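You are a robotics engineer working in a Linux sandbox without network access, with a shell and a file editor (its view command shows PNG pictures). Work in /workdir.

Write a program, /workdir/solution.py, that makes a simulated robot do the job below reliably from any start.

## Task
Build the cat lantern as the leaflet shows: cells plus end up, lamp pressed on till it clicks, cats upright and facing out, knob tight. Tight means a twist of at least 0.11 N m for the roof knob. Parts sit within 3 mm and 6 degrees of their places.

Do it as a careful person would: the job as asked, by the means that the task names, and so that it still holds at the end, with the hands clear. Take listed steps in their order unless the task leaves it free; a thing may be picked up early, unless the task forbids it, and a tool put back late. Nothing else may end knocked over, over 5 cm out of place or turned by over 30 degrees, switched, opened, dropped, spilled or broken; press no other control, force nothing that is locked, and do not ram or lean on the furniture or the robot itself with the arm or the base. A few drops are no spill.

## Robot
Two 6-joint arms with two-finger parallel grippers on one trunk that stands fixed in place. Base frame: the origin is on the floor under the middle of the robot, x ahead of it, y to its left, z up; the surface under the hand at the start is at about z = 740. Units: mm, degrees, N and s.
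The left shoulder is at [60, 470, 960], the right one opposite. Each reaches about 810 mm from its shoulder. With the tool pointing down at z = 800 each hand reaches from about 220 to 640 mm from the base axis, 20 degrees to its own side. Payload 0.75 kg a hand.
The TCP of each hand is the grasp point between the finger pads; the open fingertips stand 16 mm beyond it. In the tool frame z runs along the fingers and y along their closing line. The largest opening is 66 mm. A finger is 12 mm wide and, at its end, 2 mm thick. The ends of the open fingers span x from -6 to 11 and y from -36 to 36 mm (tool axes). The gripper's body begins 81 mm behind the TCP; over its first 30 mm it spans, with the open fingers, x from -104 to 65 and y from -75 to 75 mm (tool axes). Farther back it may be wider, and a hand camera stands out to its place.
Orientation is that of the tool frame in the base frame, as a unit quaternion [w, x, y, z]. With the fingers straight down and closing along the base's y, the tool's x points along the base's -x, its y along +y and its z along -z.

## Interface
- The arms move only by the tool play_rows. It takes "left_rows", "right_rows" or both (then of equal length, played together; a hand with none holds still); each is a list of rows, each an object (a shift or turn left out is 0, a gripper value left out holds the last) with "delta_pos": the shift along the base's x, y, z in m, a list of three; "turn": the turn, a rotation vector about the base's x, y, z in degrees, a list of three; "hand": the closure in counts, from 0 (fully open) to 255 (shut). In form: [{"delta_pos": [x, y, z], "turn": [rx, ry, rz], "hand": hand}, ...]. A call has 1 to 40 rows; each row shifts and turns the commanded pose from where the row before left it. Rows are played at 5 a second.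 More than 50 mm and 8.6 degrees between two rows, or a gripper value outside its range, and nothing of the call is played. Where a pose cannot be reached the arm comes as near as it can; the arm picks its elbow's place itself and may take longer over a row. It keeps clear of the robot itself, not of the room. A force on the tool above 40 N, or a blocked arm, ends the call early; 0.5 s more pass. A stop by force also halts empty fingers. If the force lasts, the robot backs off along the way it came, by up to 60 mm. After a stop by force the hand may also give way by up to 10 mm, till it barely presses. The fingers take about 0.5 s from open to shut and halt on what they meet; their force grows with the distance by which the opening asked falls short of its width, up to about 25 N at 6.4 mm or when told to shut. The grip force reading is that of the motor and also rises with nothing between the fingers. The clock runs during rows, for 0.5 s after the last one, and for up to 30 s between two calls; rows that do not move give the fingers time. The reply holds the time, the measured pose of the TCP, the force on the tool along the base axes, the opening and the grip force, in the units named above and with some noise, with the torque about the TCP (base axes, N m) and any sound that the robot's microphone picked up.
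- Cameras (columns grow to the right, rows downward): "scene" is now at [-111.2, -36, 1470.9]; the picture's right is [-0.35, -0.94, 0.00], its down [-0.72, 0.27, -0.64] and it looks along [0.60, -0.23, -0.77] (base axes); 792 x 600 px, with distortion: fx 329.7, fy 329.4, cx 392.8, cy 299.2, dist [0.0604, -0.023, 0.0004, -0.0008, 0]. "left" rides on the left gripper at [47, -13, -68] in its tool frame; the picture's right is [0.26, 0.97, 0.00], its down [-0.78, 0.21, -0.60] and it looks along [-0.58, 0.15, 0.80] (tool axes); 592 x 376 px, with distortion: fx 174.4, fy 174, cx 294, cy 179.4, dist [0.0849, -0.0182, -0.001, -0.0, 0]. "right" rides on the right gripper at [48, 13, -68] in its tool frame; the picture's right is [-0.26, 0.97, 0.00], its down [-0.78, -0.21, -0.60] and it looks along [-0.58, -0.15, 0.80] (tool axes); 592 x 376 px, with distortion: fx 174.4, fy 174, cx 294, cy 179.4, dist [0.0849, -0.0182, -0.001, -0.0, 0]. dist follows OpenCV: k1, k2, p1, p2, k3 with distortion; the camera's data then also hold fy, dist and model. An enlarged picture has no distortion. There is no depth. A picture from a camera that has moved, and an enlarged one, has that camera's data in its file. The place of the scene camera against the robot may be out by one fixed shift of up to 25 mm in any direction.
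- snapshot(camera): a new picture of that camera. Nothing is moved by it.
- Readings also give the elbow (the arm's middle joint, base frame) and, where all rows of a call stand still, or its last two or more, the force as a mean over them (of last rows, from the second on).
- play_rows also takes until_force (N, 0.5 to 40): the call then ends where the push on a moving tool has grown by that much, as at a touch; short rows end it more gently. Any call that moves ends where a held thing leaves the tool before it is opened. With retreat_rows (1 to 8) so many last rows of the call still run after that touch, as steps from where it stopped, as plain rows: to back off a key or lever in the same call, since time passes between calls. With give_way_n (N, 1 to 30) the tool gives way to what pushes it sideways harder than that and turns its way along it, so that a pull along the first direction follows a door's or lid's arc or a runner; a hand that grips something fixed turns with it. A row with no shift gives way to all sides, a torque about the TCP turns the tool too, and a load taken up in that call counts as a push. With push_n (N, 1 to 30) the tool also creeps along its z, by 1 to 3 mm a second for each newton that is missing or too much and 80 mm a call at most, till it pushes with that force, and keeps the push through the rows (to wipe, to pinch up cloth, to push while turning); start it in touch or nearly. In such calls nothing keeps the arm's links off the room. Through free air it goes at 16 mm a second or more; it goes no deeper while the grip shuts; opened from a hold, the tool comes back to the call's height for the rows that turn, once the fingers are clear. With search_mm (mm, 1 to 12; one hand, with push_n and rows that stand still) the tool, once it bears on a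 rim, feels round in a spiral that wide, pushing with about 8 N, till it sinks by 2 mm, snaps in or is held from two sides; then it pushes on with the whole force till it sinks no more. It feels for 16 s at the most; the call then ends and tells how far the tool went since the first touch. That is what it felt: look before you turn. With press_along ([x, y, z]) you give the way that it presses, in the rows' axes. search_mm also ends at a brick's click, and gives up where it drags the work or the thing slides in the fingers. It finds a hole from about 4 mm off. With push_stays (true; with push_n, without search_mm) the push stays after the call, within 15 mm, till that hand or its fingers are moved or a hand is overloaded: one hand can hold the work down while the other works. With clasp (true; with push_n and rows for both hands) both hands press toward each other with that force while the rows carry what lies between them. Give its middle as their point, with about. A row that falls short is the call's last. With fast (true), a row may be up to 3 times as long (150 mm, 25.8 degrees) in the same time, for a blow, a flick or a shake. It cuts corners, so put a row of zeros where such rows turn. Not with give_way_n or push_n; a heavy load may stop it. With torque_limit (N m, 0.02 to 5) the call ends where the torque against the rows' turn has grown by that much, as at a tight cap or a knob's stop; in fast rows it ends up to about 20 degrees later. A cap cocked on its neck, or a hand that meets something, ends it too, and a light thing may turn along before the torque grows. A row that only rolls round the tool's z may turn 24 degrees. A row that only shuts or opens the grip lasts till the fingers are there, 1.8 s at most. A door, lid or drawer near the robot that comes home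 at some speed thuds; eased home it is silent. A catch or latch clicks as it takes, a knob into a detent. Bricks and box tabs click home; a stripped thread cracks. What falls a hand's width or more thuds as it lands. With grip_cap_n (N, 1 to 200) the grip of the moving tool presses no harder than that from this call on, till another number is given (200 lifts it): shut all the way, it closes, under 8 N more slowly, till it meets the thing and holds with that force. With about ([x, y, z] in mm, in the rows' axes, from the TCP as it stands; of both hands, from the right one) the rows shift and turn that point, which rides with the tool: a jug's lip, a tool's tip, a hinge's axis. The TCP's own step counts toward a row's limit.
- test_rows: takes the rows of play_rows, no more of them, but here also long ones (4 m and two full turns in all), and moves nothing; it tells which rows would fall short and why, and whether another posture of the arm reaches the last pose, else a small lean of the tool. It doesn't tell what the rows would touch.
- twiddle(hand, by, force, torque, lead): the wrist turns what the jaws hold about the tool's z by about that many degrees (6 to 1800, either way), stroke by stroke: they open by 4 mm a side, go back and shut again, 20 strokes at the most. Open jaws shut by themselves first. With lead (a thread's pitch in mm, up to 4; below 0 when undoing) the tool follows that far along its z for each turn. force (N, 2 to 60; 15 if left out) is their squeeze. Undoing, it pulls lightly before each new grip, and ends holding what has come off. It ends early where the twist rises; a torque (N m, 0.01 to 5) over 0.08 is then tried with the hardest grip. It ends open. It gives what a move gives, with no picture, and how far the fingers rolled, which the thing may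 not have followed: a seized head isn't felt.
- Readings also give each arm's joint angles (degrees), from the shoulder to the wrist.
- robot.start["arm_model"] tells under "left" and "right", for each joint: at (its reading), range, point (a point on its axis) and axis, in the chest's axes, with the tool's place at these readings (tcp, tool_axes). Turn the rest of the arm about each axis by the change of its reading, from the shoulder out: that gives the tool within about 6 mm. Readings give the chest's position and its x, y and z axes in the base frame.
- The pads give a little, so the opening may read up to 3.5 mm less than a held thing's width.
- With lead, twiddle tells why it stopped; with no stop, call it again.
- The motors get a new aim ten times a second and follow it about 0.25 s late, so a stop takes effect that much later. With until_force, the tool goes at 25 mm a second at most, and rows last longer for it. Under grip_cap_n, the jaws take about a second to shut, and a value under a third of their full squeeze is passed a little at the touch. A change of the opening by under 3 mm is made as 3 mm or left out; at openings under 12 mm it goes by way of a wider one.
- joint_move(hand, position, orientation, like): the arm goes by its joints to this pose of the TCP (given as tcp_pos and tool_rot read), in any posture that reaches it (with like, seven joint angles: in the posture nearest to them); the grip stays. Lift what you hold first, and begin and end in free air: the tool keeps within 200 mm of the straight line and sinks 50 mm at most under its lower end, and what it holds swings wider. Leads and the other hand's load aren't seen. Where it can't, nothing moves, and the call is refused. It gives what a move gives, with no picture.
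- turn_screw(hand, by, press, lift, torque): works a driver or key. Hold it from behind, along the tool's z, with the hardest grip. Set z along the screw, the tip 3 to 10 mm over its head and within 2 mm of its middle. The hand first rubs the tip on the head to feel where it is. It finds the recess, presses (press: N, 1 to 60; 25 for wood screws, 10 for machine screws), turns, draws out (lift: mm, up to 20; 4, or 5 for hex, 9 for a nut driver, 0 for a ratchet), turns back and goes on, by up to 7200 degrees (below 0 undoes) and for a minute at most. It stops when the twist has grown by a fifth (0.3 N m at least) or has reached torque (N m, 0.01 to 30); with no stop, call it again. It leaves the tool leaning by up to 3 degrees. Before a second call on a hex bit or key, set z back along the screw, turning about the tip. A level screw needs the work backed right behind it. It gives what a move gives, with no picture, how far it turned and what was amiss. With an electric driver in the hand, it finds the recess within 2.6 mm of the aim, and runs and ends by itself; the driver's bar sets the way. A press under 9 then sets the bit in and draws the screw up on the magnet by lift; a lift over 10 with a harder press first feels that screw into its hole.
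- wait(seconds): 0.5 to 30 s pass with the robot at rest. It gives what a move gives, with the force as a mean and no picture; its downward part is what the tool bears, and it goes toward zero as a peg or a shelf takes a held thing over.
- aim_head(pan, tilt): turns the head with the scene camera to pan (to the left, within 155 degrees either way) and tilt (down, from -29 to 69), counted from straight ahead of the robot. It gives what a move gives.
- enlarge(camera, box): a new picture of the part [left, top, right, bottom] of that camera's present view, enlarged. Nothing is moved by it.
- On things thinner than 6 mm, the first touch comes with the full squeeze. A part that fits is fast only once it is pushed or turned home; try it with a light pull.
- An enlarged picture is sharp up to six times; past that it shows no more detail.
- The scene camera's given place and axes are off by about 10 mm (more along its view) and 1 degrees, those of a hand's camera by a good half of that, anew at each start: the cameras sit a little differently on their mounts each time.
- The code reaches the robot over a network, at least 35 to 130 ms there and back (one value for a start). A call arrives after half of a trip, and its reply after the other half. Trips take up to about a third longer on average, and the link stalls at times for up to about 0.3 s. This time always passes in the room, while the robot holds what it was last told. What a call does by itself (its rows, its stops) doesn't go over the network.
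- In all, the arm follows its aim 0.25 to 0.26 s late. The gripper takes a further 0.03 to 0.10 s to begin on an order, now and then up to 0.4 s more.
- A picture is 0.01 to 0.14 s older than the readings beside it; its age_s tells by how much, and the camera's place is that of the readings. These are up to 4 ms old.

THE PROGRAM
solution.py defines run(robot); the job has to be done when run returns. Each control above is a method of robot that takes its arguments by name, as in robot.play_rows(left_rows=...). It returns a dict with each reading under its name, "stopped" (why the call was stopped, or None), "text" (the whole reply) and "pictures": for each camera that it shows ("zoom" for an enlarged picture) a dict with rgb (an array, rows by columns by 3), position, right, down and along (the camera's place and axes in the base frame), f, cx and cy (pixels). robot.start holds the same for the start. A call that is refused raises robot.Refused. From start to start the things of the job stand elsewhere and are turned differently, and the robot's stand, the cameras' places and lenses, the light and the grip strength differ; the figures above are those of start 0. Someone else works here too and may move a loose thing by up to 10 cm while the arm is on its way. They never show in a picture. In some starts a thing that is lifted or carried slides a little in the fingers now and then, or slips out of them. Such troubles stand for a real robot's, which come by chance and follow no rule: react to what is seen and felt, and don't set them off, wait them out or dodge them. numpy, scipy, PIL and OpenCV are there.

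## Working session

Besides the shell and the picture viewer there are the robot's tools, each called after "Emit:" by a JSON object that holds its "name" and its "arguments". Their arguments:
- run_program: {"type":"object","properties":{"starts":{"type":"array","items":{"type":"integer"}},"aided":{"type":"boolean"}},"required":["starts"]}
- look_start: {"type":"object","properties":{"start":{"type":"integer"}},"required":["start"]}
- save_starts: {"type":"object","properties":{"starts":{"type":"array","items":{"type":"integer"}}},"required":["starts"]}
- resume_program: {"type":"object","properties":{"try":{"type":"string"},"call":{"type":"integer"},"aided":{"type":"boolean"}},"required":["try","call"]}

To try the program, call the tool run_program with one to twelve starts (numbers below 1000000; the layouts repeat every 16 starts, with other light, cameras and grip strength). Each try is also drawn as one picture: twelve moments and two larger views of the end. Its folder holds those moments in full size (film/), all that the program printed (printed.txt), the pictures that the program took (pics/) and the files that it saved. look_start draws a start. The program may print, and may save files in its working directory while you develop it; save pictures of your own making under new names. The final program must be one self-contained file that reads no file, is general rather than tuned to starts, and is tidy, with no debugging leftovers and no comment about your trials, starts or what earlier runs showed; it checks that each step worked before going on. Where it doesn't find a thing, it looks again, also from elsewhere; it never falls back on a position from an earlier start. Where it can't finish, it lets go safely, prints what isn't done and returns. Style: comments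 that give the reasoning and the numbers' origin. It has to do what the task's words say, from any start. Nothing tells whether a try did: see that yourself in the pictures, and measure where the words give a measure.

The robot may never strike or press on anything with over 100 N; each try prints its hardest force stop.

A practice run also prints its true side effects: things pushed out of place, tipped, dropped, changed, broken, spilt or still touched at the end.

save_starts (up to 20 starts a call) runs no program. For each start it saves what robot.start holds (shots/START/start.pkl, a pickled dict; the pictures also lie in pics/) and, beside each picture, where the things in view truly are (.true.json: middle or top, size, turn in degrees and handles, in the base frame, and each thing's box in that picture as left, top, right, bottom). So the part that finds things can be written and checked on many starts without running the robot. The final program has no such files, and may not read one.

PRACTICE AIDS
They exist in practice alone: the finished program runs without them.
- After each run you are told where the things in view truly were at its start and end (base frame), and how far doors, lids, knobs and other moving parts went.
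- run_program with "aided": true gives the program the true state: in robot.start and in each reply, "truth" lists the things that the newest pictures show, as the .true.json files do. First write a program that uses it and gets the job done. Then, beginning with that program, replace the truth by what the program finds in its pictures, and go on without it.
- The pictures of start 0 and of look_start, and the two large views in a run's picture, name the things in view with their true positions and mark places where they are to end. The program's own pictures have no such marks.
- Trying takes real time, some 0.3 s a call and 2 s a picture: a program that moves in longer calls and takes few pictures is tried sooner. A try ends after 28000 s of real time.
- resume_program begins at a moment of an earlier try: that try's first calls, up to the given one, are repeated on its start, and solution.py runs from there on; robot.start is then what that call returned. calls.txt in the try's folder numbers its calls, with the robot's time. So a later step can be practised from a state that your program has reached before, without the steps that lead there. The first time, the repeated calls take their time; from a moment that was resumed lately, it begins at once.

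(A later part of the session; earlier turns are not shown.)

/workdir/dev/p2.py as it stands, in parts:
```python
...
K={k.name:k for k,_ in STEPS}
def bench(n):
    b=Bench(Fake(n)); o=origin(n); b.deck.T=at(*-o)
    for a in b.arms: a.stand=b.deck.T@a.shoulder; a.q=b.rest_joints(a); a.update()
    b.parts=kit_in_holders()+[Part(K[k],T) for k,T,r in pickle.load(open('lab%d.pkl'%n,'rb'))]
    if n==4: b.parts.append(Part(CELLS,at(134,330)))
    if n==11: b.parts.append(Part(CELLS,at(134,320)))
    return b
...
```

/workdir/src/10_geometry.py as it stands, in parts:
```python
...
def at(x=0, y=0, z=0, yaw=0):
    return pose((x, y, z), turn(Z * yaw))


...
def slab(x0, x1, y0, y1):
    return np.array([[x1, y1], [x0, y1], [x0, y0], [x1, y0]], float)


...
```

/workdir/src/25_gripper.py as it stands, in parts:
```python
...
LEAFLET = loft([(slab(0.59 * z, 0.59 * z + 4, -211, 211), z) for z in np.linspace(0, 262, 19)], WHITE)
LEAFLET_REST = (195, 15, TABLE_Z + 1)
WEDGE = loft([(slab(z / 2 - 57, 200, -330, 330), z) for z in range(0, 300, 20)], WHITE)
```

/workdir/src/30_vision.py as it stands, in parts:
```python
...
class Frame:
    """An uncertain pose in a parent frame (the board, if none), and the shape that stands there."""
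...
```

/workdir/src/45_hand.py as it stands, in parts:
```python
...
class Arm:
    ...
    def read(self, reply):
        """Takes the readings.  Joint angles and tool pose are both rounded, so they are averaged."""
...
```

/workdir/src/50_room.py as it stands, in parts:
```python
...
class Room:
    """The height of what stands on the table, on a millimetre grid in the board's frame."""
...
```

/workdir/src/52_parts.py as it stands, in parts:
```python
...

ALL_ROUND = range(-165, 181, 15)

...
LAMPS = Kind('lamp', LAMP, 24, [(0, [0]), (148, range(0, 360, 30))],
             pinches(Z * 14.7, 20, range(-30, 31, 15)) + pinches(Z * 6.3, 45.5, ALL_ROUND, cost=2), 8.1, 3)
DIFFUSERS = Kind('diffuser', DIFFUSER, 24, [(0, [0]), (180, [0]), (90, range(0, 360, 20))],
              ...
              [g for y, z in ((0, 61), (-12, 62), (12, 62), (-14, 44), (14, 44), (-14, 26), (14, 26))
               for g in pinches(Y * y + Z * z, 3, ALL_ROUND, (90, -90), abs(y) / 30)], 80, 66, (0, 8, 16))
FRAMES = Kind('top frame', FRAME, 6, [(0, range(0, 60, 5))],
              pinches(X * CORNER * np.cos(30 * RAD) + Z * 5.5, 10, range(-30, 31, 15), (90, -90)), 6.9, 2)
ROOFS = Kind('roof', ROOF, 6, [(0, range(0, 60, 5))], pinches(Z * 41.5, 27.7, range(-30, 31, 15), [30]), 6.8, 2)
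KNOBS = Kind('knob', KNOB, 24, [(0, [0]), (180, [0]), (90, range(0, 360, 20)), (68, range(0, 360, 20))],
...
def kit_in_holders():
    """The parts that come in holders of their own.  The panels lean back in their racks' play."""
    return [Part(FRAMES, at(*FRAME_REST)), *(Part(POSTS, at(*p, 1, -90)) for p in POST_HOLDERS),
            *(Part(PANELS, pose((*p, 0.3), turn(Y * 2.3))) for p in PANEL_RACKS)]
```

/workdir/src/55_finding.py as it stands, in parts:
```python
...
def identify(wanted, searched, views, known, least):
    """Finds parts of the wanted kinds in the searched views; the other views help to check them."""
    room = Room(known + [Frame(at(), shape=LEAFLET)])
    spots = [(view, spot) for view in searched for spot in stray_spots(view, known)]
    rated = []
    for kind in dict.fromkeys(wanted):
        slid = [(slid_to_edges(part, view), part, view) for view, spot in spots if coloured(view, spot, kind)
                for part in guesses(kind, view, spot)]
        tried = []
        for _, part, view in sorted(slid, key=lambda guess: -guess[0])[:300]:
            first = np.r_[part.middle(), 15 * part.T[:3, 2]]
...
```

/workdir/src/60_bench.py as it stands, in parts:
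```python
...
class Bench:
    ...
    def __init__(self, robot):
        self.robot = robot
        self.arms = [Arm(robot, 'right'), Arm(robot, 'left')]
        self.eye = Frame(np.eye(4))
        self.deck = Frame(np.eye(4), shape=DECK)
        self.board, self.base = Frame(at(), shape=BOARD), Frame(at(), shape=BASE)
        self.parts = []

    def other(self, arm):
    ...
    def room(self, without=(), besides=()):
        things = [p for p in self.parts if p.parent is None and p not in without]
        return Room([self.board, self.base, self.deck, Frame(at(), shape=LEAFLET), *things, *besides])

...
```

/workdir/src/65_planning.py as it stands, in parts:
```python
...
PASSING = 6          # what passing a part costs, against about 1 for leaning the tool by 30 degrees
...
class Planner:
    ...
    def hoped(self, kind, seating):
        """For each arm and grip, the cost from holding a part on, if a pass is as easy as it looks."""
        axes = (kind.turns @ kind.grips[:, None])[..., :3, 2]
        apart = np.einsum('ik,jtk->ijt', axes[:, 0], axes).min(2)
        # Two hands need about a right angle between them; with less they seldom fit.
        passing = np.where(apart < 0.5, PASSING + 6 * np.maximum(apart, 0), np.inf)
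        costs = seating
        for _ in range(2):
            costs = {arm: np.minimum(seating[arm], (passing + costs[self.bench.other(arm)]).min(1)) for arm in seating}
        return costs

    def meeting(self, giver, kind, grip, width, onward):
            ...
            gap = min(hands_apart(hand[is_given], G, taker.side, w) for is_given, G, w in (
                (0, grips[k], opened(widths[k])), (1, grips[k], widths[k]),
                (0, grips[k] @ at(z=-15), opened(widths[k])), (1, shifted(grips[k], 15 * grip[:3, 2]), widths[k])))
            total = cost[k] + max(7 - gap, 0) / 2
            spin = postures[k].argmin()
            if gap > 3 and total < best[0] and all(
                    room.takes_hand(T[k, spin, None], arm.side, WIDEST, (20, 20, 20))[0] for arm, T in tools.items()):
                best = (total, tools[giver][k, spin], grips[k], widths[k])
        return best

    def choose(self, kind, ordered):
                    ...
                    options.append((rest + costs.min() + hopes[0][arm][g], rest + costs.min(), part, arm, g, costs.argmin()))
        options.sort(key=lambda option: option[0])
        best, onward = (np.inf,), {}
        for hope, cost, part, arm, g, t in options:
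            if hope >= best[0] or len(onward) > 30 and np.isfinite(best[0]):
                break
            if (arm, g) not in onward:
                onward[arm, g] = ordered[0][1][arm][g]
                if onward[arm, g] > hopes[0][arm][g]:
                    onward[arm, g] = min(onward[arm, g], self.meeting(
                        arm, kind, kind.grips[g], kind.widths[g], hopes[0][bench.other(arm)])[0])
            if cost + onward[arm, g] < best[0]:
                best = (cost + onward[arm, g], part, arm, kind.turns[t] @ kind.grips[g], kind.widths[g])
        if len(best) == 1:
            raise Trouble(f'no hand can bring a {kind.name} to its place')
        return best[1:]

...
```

View /workdir/pics/a.png

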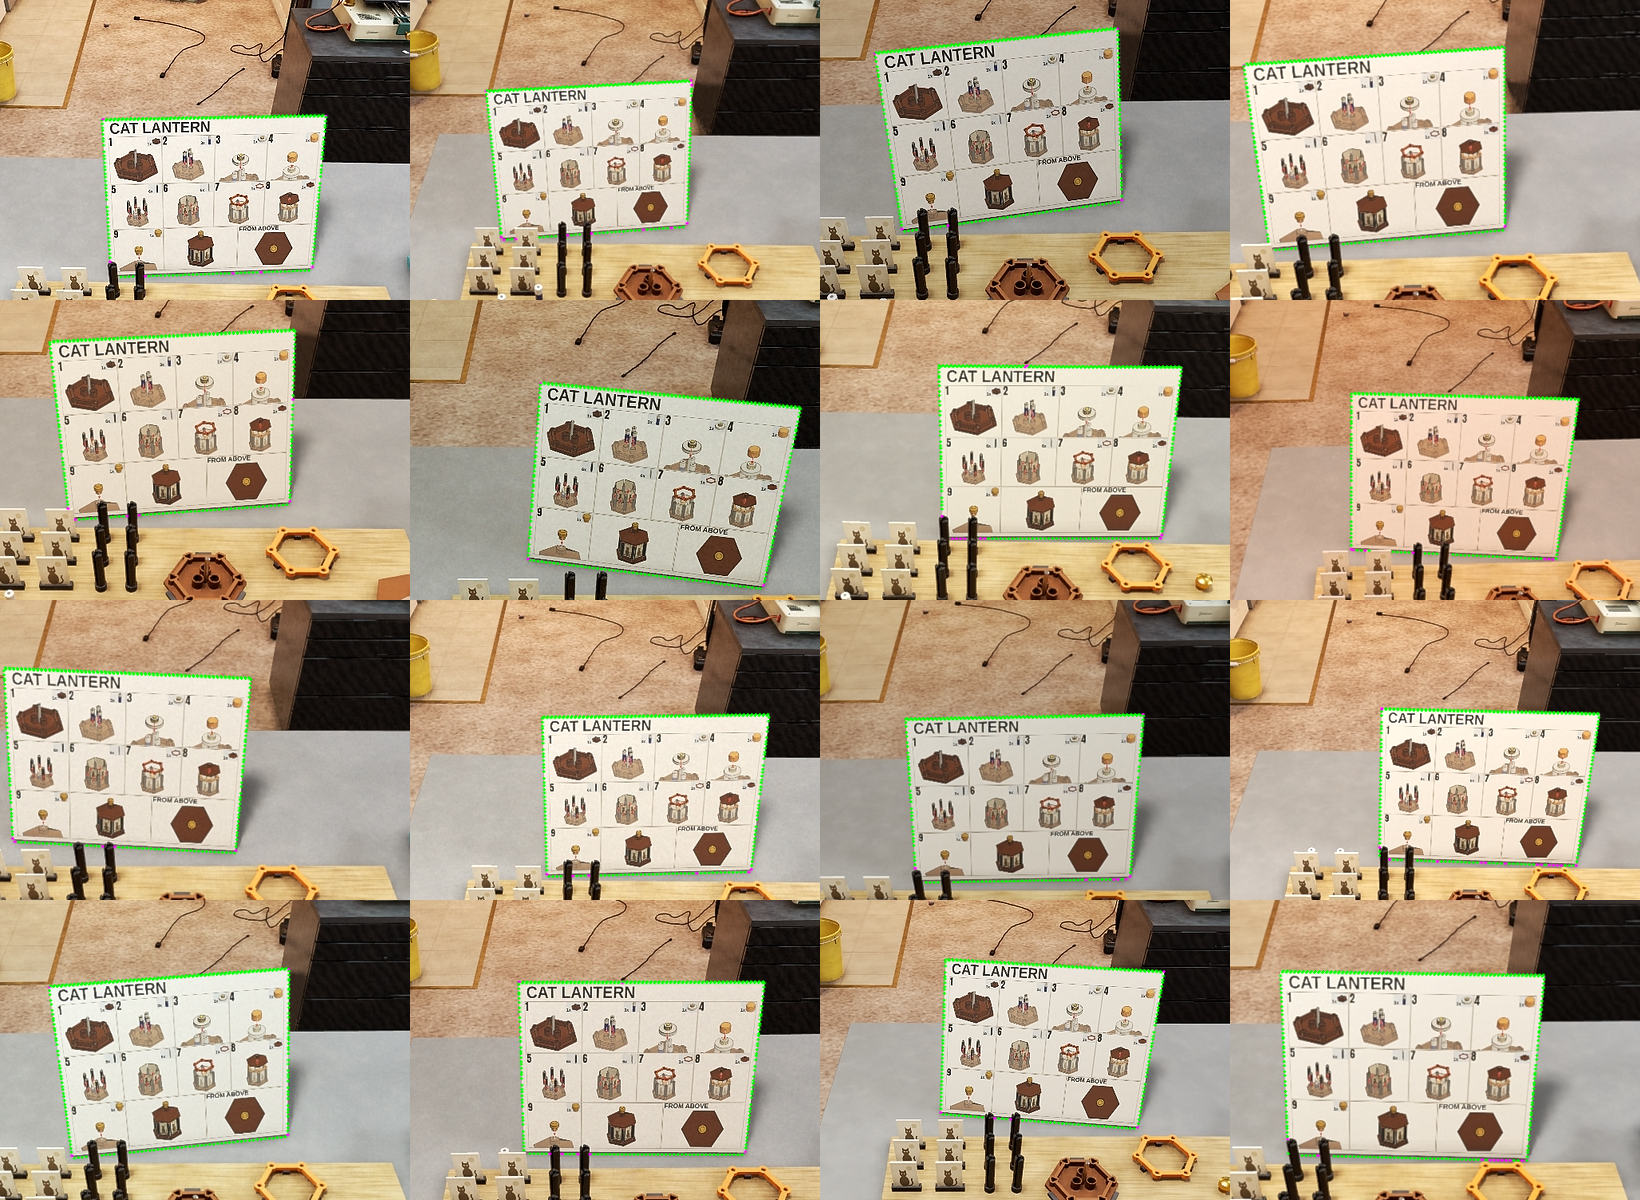

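```bash
cd /workdir; python - <<'E'
p='src/25_gripper.py'; s=open(p).read()
s=s.replace("LEAFLET_REST = (195, 15,","LEAFLET_REST = (180, 35,").replace("slab(z / 2 - 57, 200, -330, 330)","slab(z / 2 - 42, 200, -310, 310)")
open(p,'w').write(s)
p='src/55_finding.py'; s=open(p).read()
s=s.replace("room = Room(known + [Frame(at(), shape=LEAFLET)])","room = Room(known)")
open(p,'w').write(s)
p='src/60_bench.py'; s=open(p).read()
s=s.replace("self.deck, Frame(at(), shape=LEAFLET), *things","self.deck, self.leaflet, *things")
s=s.replace("        self.parts = []\n","        self.leaflet = Frame(at(*LEAFLET_REST), shape=WEDGE)\n        self.parts = kit_in_holders()\n")
open(p,'w').write(s)
p='src/52_parts.py'; s=open(p).read()
s=s.replace("ALL_ROUND = range(-165, 181, 15)","ALL_ROUND = [*range(-165, 181, 15), -7, 7]\nFROM_ABOVE = [*range(-30, 31, 15), -7, 7]")
s=s.replace("range(-30, 31, 15), (90","FROM_ABOVE, (90").replace("20, range(-30, 31, 15))","20, FROM_ABOVE)").replace("27.7, range(-30, 31, 15),","27.7, FROM_ABOVE,")
s=s.replace("3, ALL_ROUND, (90, -90)","3, ALL_ROUND + [-52, -37, -22, 22, 37, 52], (90, -90)")
open(p,'w').write(s)
p='src/65_planning.py'; s=open(p).read()
s=s.replace("PASSING + 6 * np.maximum(apart, 0), np.inf)","PASSING + 2.5 * (1 + apart) ** 2, np.inf)")
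s=s.replace("if onward[arm, g] > hopes[0][arm][g]:","if onward[arm, g] > PASSING:")
open(p,'w').write(s)
p='dev/p2.py'; s=open(p).read()
s=s.replace("at(134,330)","at(124,335)")
s=s.replace("    return b\n","    b.leaflet=Frame(at(*LEAF[n][:2],-13,LEAF[n][2]),shape=LEAFLET)\n    return b\n",1)
s=s.replace("def bench","LEAF=[(176,-24,4),(184,100,6.6),(197,13,10.4),(194,36,4.7),(192,36,6.2),(197,39,-9.6),(159,-30,1.3),(176,96,-5.6),(196,106,-4.1),(167,4,2.4),(172,-20,1.3),(164,-26,-2.2),(191,16,7.8),(184,25,-1),(197,64,-6.4),(162,-12,-2.4)]\ndef bench")
open(p,'w').write(s)
E
cd dev; export OMP_NUM_THREADS=1; timeout 570 python p2.py 0 1 2 3 4 5 6 7 > pa.txt 2>&1 & timeout 570 python p2.py 8 9 10 11 12 13 14 15 > pb.txt 2>&1; wait; cat pa.txt pb.txt | sed 's/([0-2]\.[0-9])//g; s/ =[01]\.[0-9]//g'
```

```text
0 38s passes 2 
   cell: L15@40, L30@40 =2.2, L7@40>R-75@10 =inf | lamp: L30@15 | diff: R0@9
   post: L-15@74, L7@74, L7@74, R30@74, R7@74, R15@74
   pane: L-15@61, L-30@61 =2.5^8, L-30@61 =3.1^8, L-15@61, R45@61(3.7) =4.3^8, L-52@62(3.6)>R22@62 =3.0^16
   top : R0@6 | roof: R0@42 | knob: R7@18
1 36s passes 7 
   cell: L45@40 =3.0, L-90@25>R0@40, R-30@40(3.0) | lamp: R15@15 | diff: L180@9>R0@9
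   post: R30@74, L30@74 =2.1, R15@74, R45@74 =2.8, R30@74, L30@74
   pane: L-45@62(3.4)>R30@62 =3.7^16, L-30@61>R45@62 =5.0^16, L-52@62(3.8)>R22@62 =3.3^16, L-45@61 =5.6^16, L-52@62(3.9)>R22@62 =2.9^16, L75@62(7.4)>R0@62 =2.2
   top : R0@6 | roof: R0@42 | knob: R0@18
2 36s passes 4 
   cell: L30@40, L-90@25>R7@40, R45@40(3.0) =2.8 | lamp: R7@15 | diff: R30@9
   post: R30@74, L30@74, R45@74 =2.7, R-30@74, L30@74, L30@74
   pane: L-30@61 =3.1^8, L-15@62>R52@62 =5.8^16, L-52@62(3.8)>R22@62 =3.0^16, L-45@61 =4.8^16, L37@61 =2.6^8, L75@62(7.4)>R7@62 =2.3
   top : R0@6 | roof: R7@42 | knob: R15@18
3 32s passes 2 
   cell: L15@40, L30@40 =2.0, L-90@25>R7@40 | lamp: R-15@15 | diff: R-45@9 =3.4
   post: L15@74, L7@74, L30@74, L15@74, L0@50, L30@74
   pane: L-30@61 =2.8^8, L-15@61, L15@61, L-22@61 =2.2, L15@61, L-52@62(3.7)>R22@62 =2.9^16
   top : R0@6 | roof: R7@42 | knob: L30@18
4 35s passes 5 
   cell: L30@40, R30@40 =2.1, FAIL([0.1, inf]) | lamp: R15@15 | diff: L-7@9>R-120@9>L45@9 =3.1
   post: R30@74, L30@74, R45@74 =2.7, R-30@74, L30@74, L30@74
   pane: L-30@61 =3.1^8, L-15@62>R52@62 =5.8^16, L-52@62(3.8)>R22@62 =3.0^16, L-45@61 =4.8^16, L37@61 =2.6^8, L75@62(7.4)>R7@62 =2.3
   top : R0@6 | roof: R7@42 | knob: R30@18
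5 33s passes 0 
   cell: R30@40, R-15@40, R0@40 | lamp: R0@15 | diff: R0@9
   post: R0@74, R7@74, R7@74, R15@74, R0@74, R0@74
   pane: R-45@61(3.7) =4.2^16, R-52@62(5.7) =5.6^16, R37@61 =2.9^8, L45@61 =4.1^8, R30@61 =2.0, R-15@61
   top : R0@6 | roof: R0@42 | knob: R-15@18
6 54s passes 6 
   cell: L45@40 =3.0, R30@40 =2.1, L0@40>R-75@10 =inf | lamp: R15@15 | diff: R0@9
   post: R30@74, L30@74 =2.1, R15@74, R45@74 =2.8, R30@74, L30@74
   pane: L-45@62(3.4)>R30@62 =3.7^16, L-30@61>R45@62 =5.0^16, L-52@62(3.8)>R22@62 =3.3^16, L-45@61 =5.6^16, L-52@62(3.9)>R22@62 =2.9^16, L75@62(7.4)>R0@62 =2.2
   top : R0@6 | roof: R0@42 | knob: R0@18
7 34s passes 2 
   cell: R30@40, R15@40, L-90@25>R0@40 | lamp: R0@15 | diff: R0@9
   post: R0@74, R7@74, R7@74, R0@74, R0@74, R15@74
   pane: R-45@62(4.2) =5.0^16, R-30@61 =2.1^8, R15@61, R-52@62(5.6) =5.7^16, L-52@62(3.9)>R22@62 =2.9^16, R-22@61
   top : R0@6 | roof: R0@42 | knob: R0@18
8 35s passes 4 
   cell: L30@40, L-90@25>R0@40, L-90@25>R7@40 | lamp: R30@15 | diff: R0@9
   post: L15@74, L30@74, L15@74, R15@74, R30@74, L30@74
   pane: L-22@61 =2.1, L37@61 =3.4, L-45@61 =4.7^16, L-22@61 =2.1, L-45@62(3.1)>R30@62 =3.5^16, L-37@61>R37@62 =4.3^16
   top : R0@6 | roof: R7@42 | knob: R0@18
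9 33s passes 1 
   cell: R7@40, L90@10>R0@40, R15@40 | lamp: L45@6(3.1) =3.0 | diff: R7@9
   post: R0@74, R7@74, R7@74, R15@74, R0@74, R0@74
   pane: R-45@61(3.7) =4.2^16, R-52@62(5.7) =5.6^16, R37@61 =2.9^8, L45@61 =4.1^8, R30@61 =2.0, R-15@61
   top : R0@6 | roof: R0@42 | knob: R0@18
10 35s passes 1 
   cell: L15@40, L7@40, R7@40 | lamp: L30@15 | diff: R0@9
   post: L7@74, L0@74, L15@50, L7@74, R15@50, L0@50
   pane: L22@61, L22@61, L0@61, L7@61, L7@61, L-52@62(3.6)>R22@62 =3.0^16
   top : R0@6 | roof: R0@42 | knob: R0@18
11 40s passes 6 
   cell: L7@40>R135@10>L30@40 =2.1, L-90@25>R0@40, L7@40>R-75@10 =inf | lamp: R-15@15 | diff: R0@9
   post: R15@74, R15@74, R30@74, R30@74, R7@74, L30@74
   pane: L37@61 =2.5^8, L52@62(4.0) =6.5^16, L-60@44(4.9)>R7@61, L37@61 =2.9^8, R-37@61(3.3) =3.6^8, L-52@26(3.9)>R-15@62 =3.2^16
   top : R0@6 | roof: R0@42 | knob: R0@18
12 31s passes 1 
   cell: L15@40, L30@40 =2.0, R0@40 | lamp: R7@15 | diff: R7@9
   post: L15@74, L7@74, L30@74, L15@74, L0@50, L30@74
   pane: L-30@61 =2.8^8, L-15@61, L15@61, L-22@61 =2.2, L15@61, L-52@62(3.7)>R22@62 =2.9^16
   top : R0@6 | roof: R7@42 | knob: R7@18
13 36s passes 5 
   cell: L-30@40 =2.5, R15@40, L15@40>R75@10>L135@40>R7@40 | lamp: R0@15 | diff: R0@9
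   post: R15@74, R15@74, R30@74, R30@74, R7@74, L30@74
   pane: L37@61 =2.5^8, L52@62(4.0) =6.5^16, L-60@44(4.9)>R7@61, L37@61 =2.9^8, R-37@61(3.3) =3.6^8, L-52@26(3.9)>R-15@62 =3.2^16
   top : R0@6 | roof: R0@42 | knob: R30@18
14 39s passes 6 
   cell: R15@40, L-90@25>R0@40, R30@40 | lamp: R0@15 | diff: R0@9
   post: R15@74, R30@74, R7@74, R15@74, R30@74, R45@74 =2.8
   pane: R-37@61(3.2) =3.4^8, L37@61>R-37@62 =4.1^16, L-60@44(4.9)>R7@61, L-45@62(3.1)>R37@62 =3.6^16, L-52@62(5.1)>R22@62 =2.9^16, L60@62(5.0)>R-7@62 =2.4^16
   top : R0@6 | roof: R0@42 | knob: R0@18
15 31s passes 1 
   cell: L15@40, R15@40, R30@40 | lamp: R7@15 | diff: R7@9
   post: L15@74, L7@74, L30@74, L15@74, L0@50, L30@74
   pane: L-30@61 =2.8^8, L-15@61, L15@61, L-22@61 =2.2, L15@61, L-52@62(3.7)>R22@62 =2.9^16
   top : R0@6 | roof: R7@42 | knob: R-15@18
```

```bash
cd /workdir && ls -la . src dev keep && wc -l src/*.py
```

```text
.:
total 116
drwxr-xr-x  9 agent agent  4096 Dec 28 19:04 .
drwxr-xr-x 22 root  root   4096 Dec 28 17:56 ..
-rw-r--r--  1 agent agent   561 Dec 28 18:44 build.py
drwxr-xr-x  2 agent agent  4096 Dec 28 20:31 dev
drwxr-xr-x 19 agent agent  4096 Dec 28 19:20 keep
-rw-r--r--  1 agent agent   580 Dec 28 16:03 mont.py
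-rw-r--r--  1 agent agent   850 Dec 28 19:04 ov.py
drwxr-xr-x  2 agent agent  4096 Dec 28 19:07 pics
drwxr-xr-x 26 agent agent  4096 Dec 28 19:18 runs
drwxr-xr-x 18 agent agent  4096 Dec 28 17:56 shots
-rw-r--r--  1 agent agent   516 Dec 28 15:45 show_truth.py
-rw-r--r--  1 agent agent 56300 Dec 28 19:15 solution.py
drwxr-xr-x  2 agent agent  4096 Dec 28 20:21 src
drwxr-xr-x  3 agent agent  4096 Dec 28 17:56 start0

dev:
total 2904
drwxr-xr-x 2 agent agent    4096 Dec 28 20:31 .
drwxr-xr-x 9 agent agent    4096 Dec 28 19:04 ..
-rw-r--r-- 1 agent agent     422 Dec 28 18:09 a1.py
-rw-r--r-- 1 agent agent    1149 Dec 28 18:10 a2.py
-rw-r--r-- 1 agent agent    2241 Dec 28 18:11 a3.py
-rw-r--r-- 1 agent agent    1284 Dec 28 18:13 a4.py
-rw-r--r-- 1 agent agent     269 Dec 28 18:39 a5.py
-rw-r--r-- 1 agent agent    1730 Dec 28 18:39 a6.py
-rw-r--r-- 1 agent agent    3086 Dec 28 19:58 all.py
-rw-r--r-- 1 agent agent    1524 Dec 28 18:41 arms.pkl
-rw-r--r-- 1 agent agent     464 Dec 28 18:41 b1.py
-rw-r--r-- 1 agent agent     974 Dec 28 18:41 b2.py
-rw-r--r-- 1 agent agent     611 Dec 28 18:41 b3.py
-rw-r--r-- 1 agent agent    1149 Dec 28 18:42 b4.py
-rw-r--r-- 1 agent agent    1543 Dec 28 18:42 b5.py
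-rw-r--r-- 1 agent agent     299 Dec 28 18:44 b6.py
-rw-r--r-- 1 agent agent     486 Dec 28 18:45 b7.py
-rw-r--r-- 1 agent agent     370 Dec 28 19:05 b8.py
-rw-r--r-- 1 agent agent     421 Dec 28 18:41 bund.py
-rw-r--r-- 1 agent agent    2771 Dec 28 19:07 bundle.py
-rw-r--r-- 1 agent agent    4806 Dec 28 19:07 c1.py
-rw-r--r-- 1 agent agent  964166 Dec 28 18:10 cal.pkl
-rw-r--r-- 1 agent agent    1445 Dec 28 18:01 cams.pkl
-rw-r--r-- 1 agent agent 1484760 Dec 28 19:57 cols.pkl
-rw-r--r-- 1 agent agent    1361 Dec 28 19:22 d1.py
-rw-r--r-- 1 agent agent    2962 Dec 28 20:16 d1a.txt
-rw-r--r-- 1 agent agent    2992 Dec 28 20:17 d1b.txt
-rw-r--r-- 1 agent agent    1352 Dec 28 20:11 d2.py
-rw-r--r-- 1 agent agent    1696 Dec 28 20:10 d3.py
-rw-r--r-- 1 agent agent     782 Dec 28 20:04 d4.py
-rw-r--r-- 1 agent agent     479 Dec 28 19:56 e0.py
-rw-r--r-- 1 agent agent    1577 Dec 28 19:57 e1.py
-rw-r--r-- 1 agent agent    2088 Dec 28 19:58 harness.py
-rw-r--r-- 1 agent agent  237735 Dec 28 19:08 j1.pkl
-rw-r--r-- 1 agent agent    1329 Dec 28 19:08 j1.py
-rw-r--r-- 1 agent agent    3981 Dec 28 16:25 k.py
-rw-r--r-- 1 agent agent    1873 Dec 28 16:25 kin0.py
-rw-r--r-- 1 agent agent    1443 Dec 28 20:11 lab0.pkl
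-rw-r--r-- 1 agent agent    1443 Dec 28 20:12 lab1.pkl
-rw-r--r-- 1 agent agent    1443 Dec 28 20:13 lab10.pkl
-rw-r--r-- 1 agent agent    1260 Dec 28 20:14 lab11.pkl
-rw-r--r-- 1 agent agent    1443 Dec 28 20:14 lab12.pkl
-rw-r--r-- 1 agent agent    1443 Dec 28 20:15 lab13.pkl
-rw-r--r-- 1 agent agent    1443 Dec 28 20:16 lab14.pkl
-rw-r--r-- 1 agent agent    1443 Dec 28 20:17 lab15.pkl
-rw-r--r-- 1 agent agent    1443 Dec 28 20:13 lab2.pkl
-rw-r--r-- 1 agent agent    1443 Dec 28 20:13 lab3.pkl
-rw-r--r-- 1 agent agent    1260 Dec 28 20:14 lab4.pkl
-rw-r--r-- 1 agent agent    1443 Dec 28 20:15 lab5.pkl
-rw-r--r-- 1 agent agent    1443 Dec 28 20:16 lab6.pkl
-rw-r--r-- 1 agent agent    1443 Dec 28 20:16 lab7.pkl
-rw-r--r-- 1 agent agent    1443 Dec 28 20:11 lab8.pkl
-rw-r--r-- 1 agent agent    1443 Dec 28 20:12 lab9.pkl
-rw-r--r-- 1 agent agent     660 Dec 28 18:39 ld.py
-rw-r--r-- 1 agent agent     819 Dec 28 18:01 m1.py
-rw-r--r-- 1 agent agent    1063 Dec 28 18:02 m2.py
-rw-r--r-- 1 agent agent     822 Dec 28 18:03 m3.py
-rw-r--r-- 1 agent agent     969 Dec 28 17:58 meas.py
-rw-r--r-- 1 agent agent    3176 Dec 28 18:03 p1.pkl
-rw-r--r-- 1 agent agent    2423 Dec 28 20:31 p2.py
-rw-r--r-- 1 agent agent     786 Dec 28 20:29 p3.py
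-rw-r--r-- 1 agent agent     659 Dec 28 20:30 p4.py
-rw-r--r-- 1 agent agent     452 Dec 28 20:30 p5.py
-rw-r--r-- 1 agent agent    3754 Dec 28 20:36 pa.txt
-rw-r--r-- 1 agent agent    3689 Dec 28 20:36 pb.txt
-rw-r--r-- 1 agent agent    4572 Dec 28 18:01 pm.py
-rw-r--r-- 1 agent agent    2108 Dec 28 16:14 x0.py
-rw-r--r-- 1 agent agent    3834 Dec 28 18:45 x1.py
-rw-r--r-- 1 agent agent    1519 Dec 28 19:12 x2.py

keep:
total 76
drwxr-xr-x 19 agent agent 4096 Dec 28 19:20 .
drwxr-xr-x  9 agent agent 4096 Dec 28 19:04 ..
drwxr-xr-x  4 agent agent 4096 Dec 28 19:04 007_start10
drwxr-xr-x  4 agent agent 4096 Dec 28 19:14 008_start16
drwxr-xr-x  4 agent agent 4096 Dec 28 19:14 008_start17
drwxr-xr-x  4 agent agent 4096 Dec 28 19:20 009_start18
drwxr-xr-x  4 agent agent 4096 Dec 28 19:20 009_start19
drwxr-xr-x  4 agent agent 4096 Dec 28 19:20 009_start20
drwxr-xr-x  4 agent agent 4096 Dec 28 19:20 009_start21
drwxr-xr-x  4 agent agent 4096 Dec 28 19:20 009_start22
drwxr-xr-x  4 agent agent 4096 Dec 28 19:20 009_start23
drwxr-xr-x  4 agent agent 4096 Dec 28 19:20 009_start24
drwxr-xr-x  4 agent agent 4096 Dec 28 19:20 010_start25
drwxr-xr-x  4 agent agent 4096 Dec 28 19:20 010_start26
drwxr-xr-x  4 agent agent 4096 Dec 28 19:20 010_start27
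drwxr-xr-x  4 agent agent 4096 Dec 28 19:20 010_start28
drwxr-xr-x  4 agent agent 4096 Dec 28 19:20 010_start29
drwxr-xr-x  4 agent agent 4096 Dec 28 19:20 010_start30
drwxr-xr-x  4 agent agent 4096 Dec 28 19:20 010_start31

src:
total 108
drwxr-xr-x 2 agent agent  4096 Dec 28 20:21 .
drwxr-xr-x 9 agent agent  4096 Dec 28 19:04 ..
-rw-r--r-- 1 agent agent  5361 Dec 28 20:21 10_geometry.py
-rw-r--r-- 1 agent agent  4291 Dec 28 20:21 20_shapes.py
-rw-r--r-- 1 agent agent  1631 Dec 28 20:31 25_gripper.py
-rw-r--r-- 1 agent agent 14392 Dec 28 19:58 30_vision.py
-rw-r--r-- 1 agent agent  3377 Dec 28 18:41 35_plan_view.py
-rw-r--r-- 1 agent agent  3147 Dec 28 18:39 40_arm.py
-rw-r--r-- 1 agent agent  8200 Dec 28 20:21 45_hand.py
-rw-r--r-- 1 agent agent  3189 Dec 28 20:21 50_room.py
-rw-r--r-- 1 agent agent  3829 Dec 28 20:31 52_parts.py
-rw-r--r-- 1 agent agent  9542 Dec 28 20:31 55_finding.py
-rw-r--r-- 1 agent agent 10091 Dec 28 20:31 60_bench.py
-rw-r--r-- 1 agent agent 10185 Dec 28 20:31 65_planning.py
  158 src/10_geometry.py
   66 src/20_shapes.py
   25 src/25_gripper.py
  274 src/30_vision.py
   64 src/35_plan_view.py
   63 src/40_arm.py
  165 src/45_hand.py
   63 src/50_room.py
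   71 src/52_parts.py
  178 src/55_finding.py
  185 src/60_bench.py
  183 src/65_planning.py
 1495 total
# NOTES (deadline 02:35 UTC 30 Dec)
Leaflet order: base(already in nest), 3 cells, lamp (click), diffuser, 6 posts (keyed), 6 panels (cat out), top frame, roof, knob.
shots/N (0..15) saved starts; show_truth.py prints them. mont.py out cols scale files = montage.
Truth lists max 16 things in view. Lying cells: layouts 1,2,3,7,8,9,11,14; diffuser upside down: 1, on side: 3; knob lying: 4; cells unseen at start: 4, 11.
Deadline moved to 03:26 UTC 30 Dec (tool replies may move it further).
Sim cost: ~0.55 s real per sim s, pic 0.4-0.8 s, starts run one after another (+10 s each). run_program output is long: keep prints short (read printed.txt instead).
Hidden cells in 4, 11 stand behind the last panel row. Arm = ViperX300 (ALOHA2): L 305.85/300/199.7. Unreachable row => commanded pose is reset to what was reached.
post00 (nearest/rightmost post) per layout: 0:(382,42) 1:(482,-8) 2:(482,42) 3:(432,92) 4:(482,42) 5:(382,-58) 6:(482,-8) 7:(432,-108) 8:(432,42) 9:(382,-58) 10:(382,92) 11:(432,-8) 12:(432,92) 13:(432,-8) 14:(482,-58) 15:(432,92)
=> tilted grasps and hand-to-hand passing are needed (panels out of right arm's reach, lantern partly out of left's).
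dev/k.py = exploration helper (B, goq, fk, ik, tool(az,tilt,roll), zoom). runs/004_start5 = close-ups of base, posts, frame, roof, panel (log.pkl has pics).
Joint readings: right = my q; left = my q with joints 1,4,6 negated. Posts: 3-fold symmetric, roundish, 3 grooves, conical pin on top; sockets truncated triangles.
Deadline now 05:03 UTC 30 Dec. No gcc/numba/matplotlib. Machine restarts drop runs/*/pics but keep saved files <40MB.
Plan: src/*.py concatenated by build.py into solution.py. World frame = lantern base centre on board top. Model-based edge fitting (meshes), online arm calibration.
```

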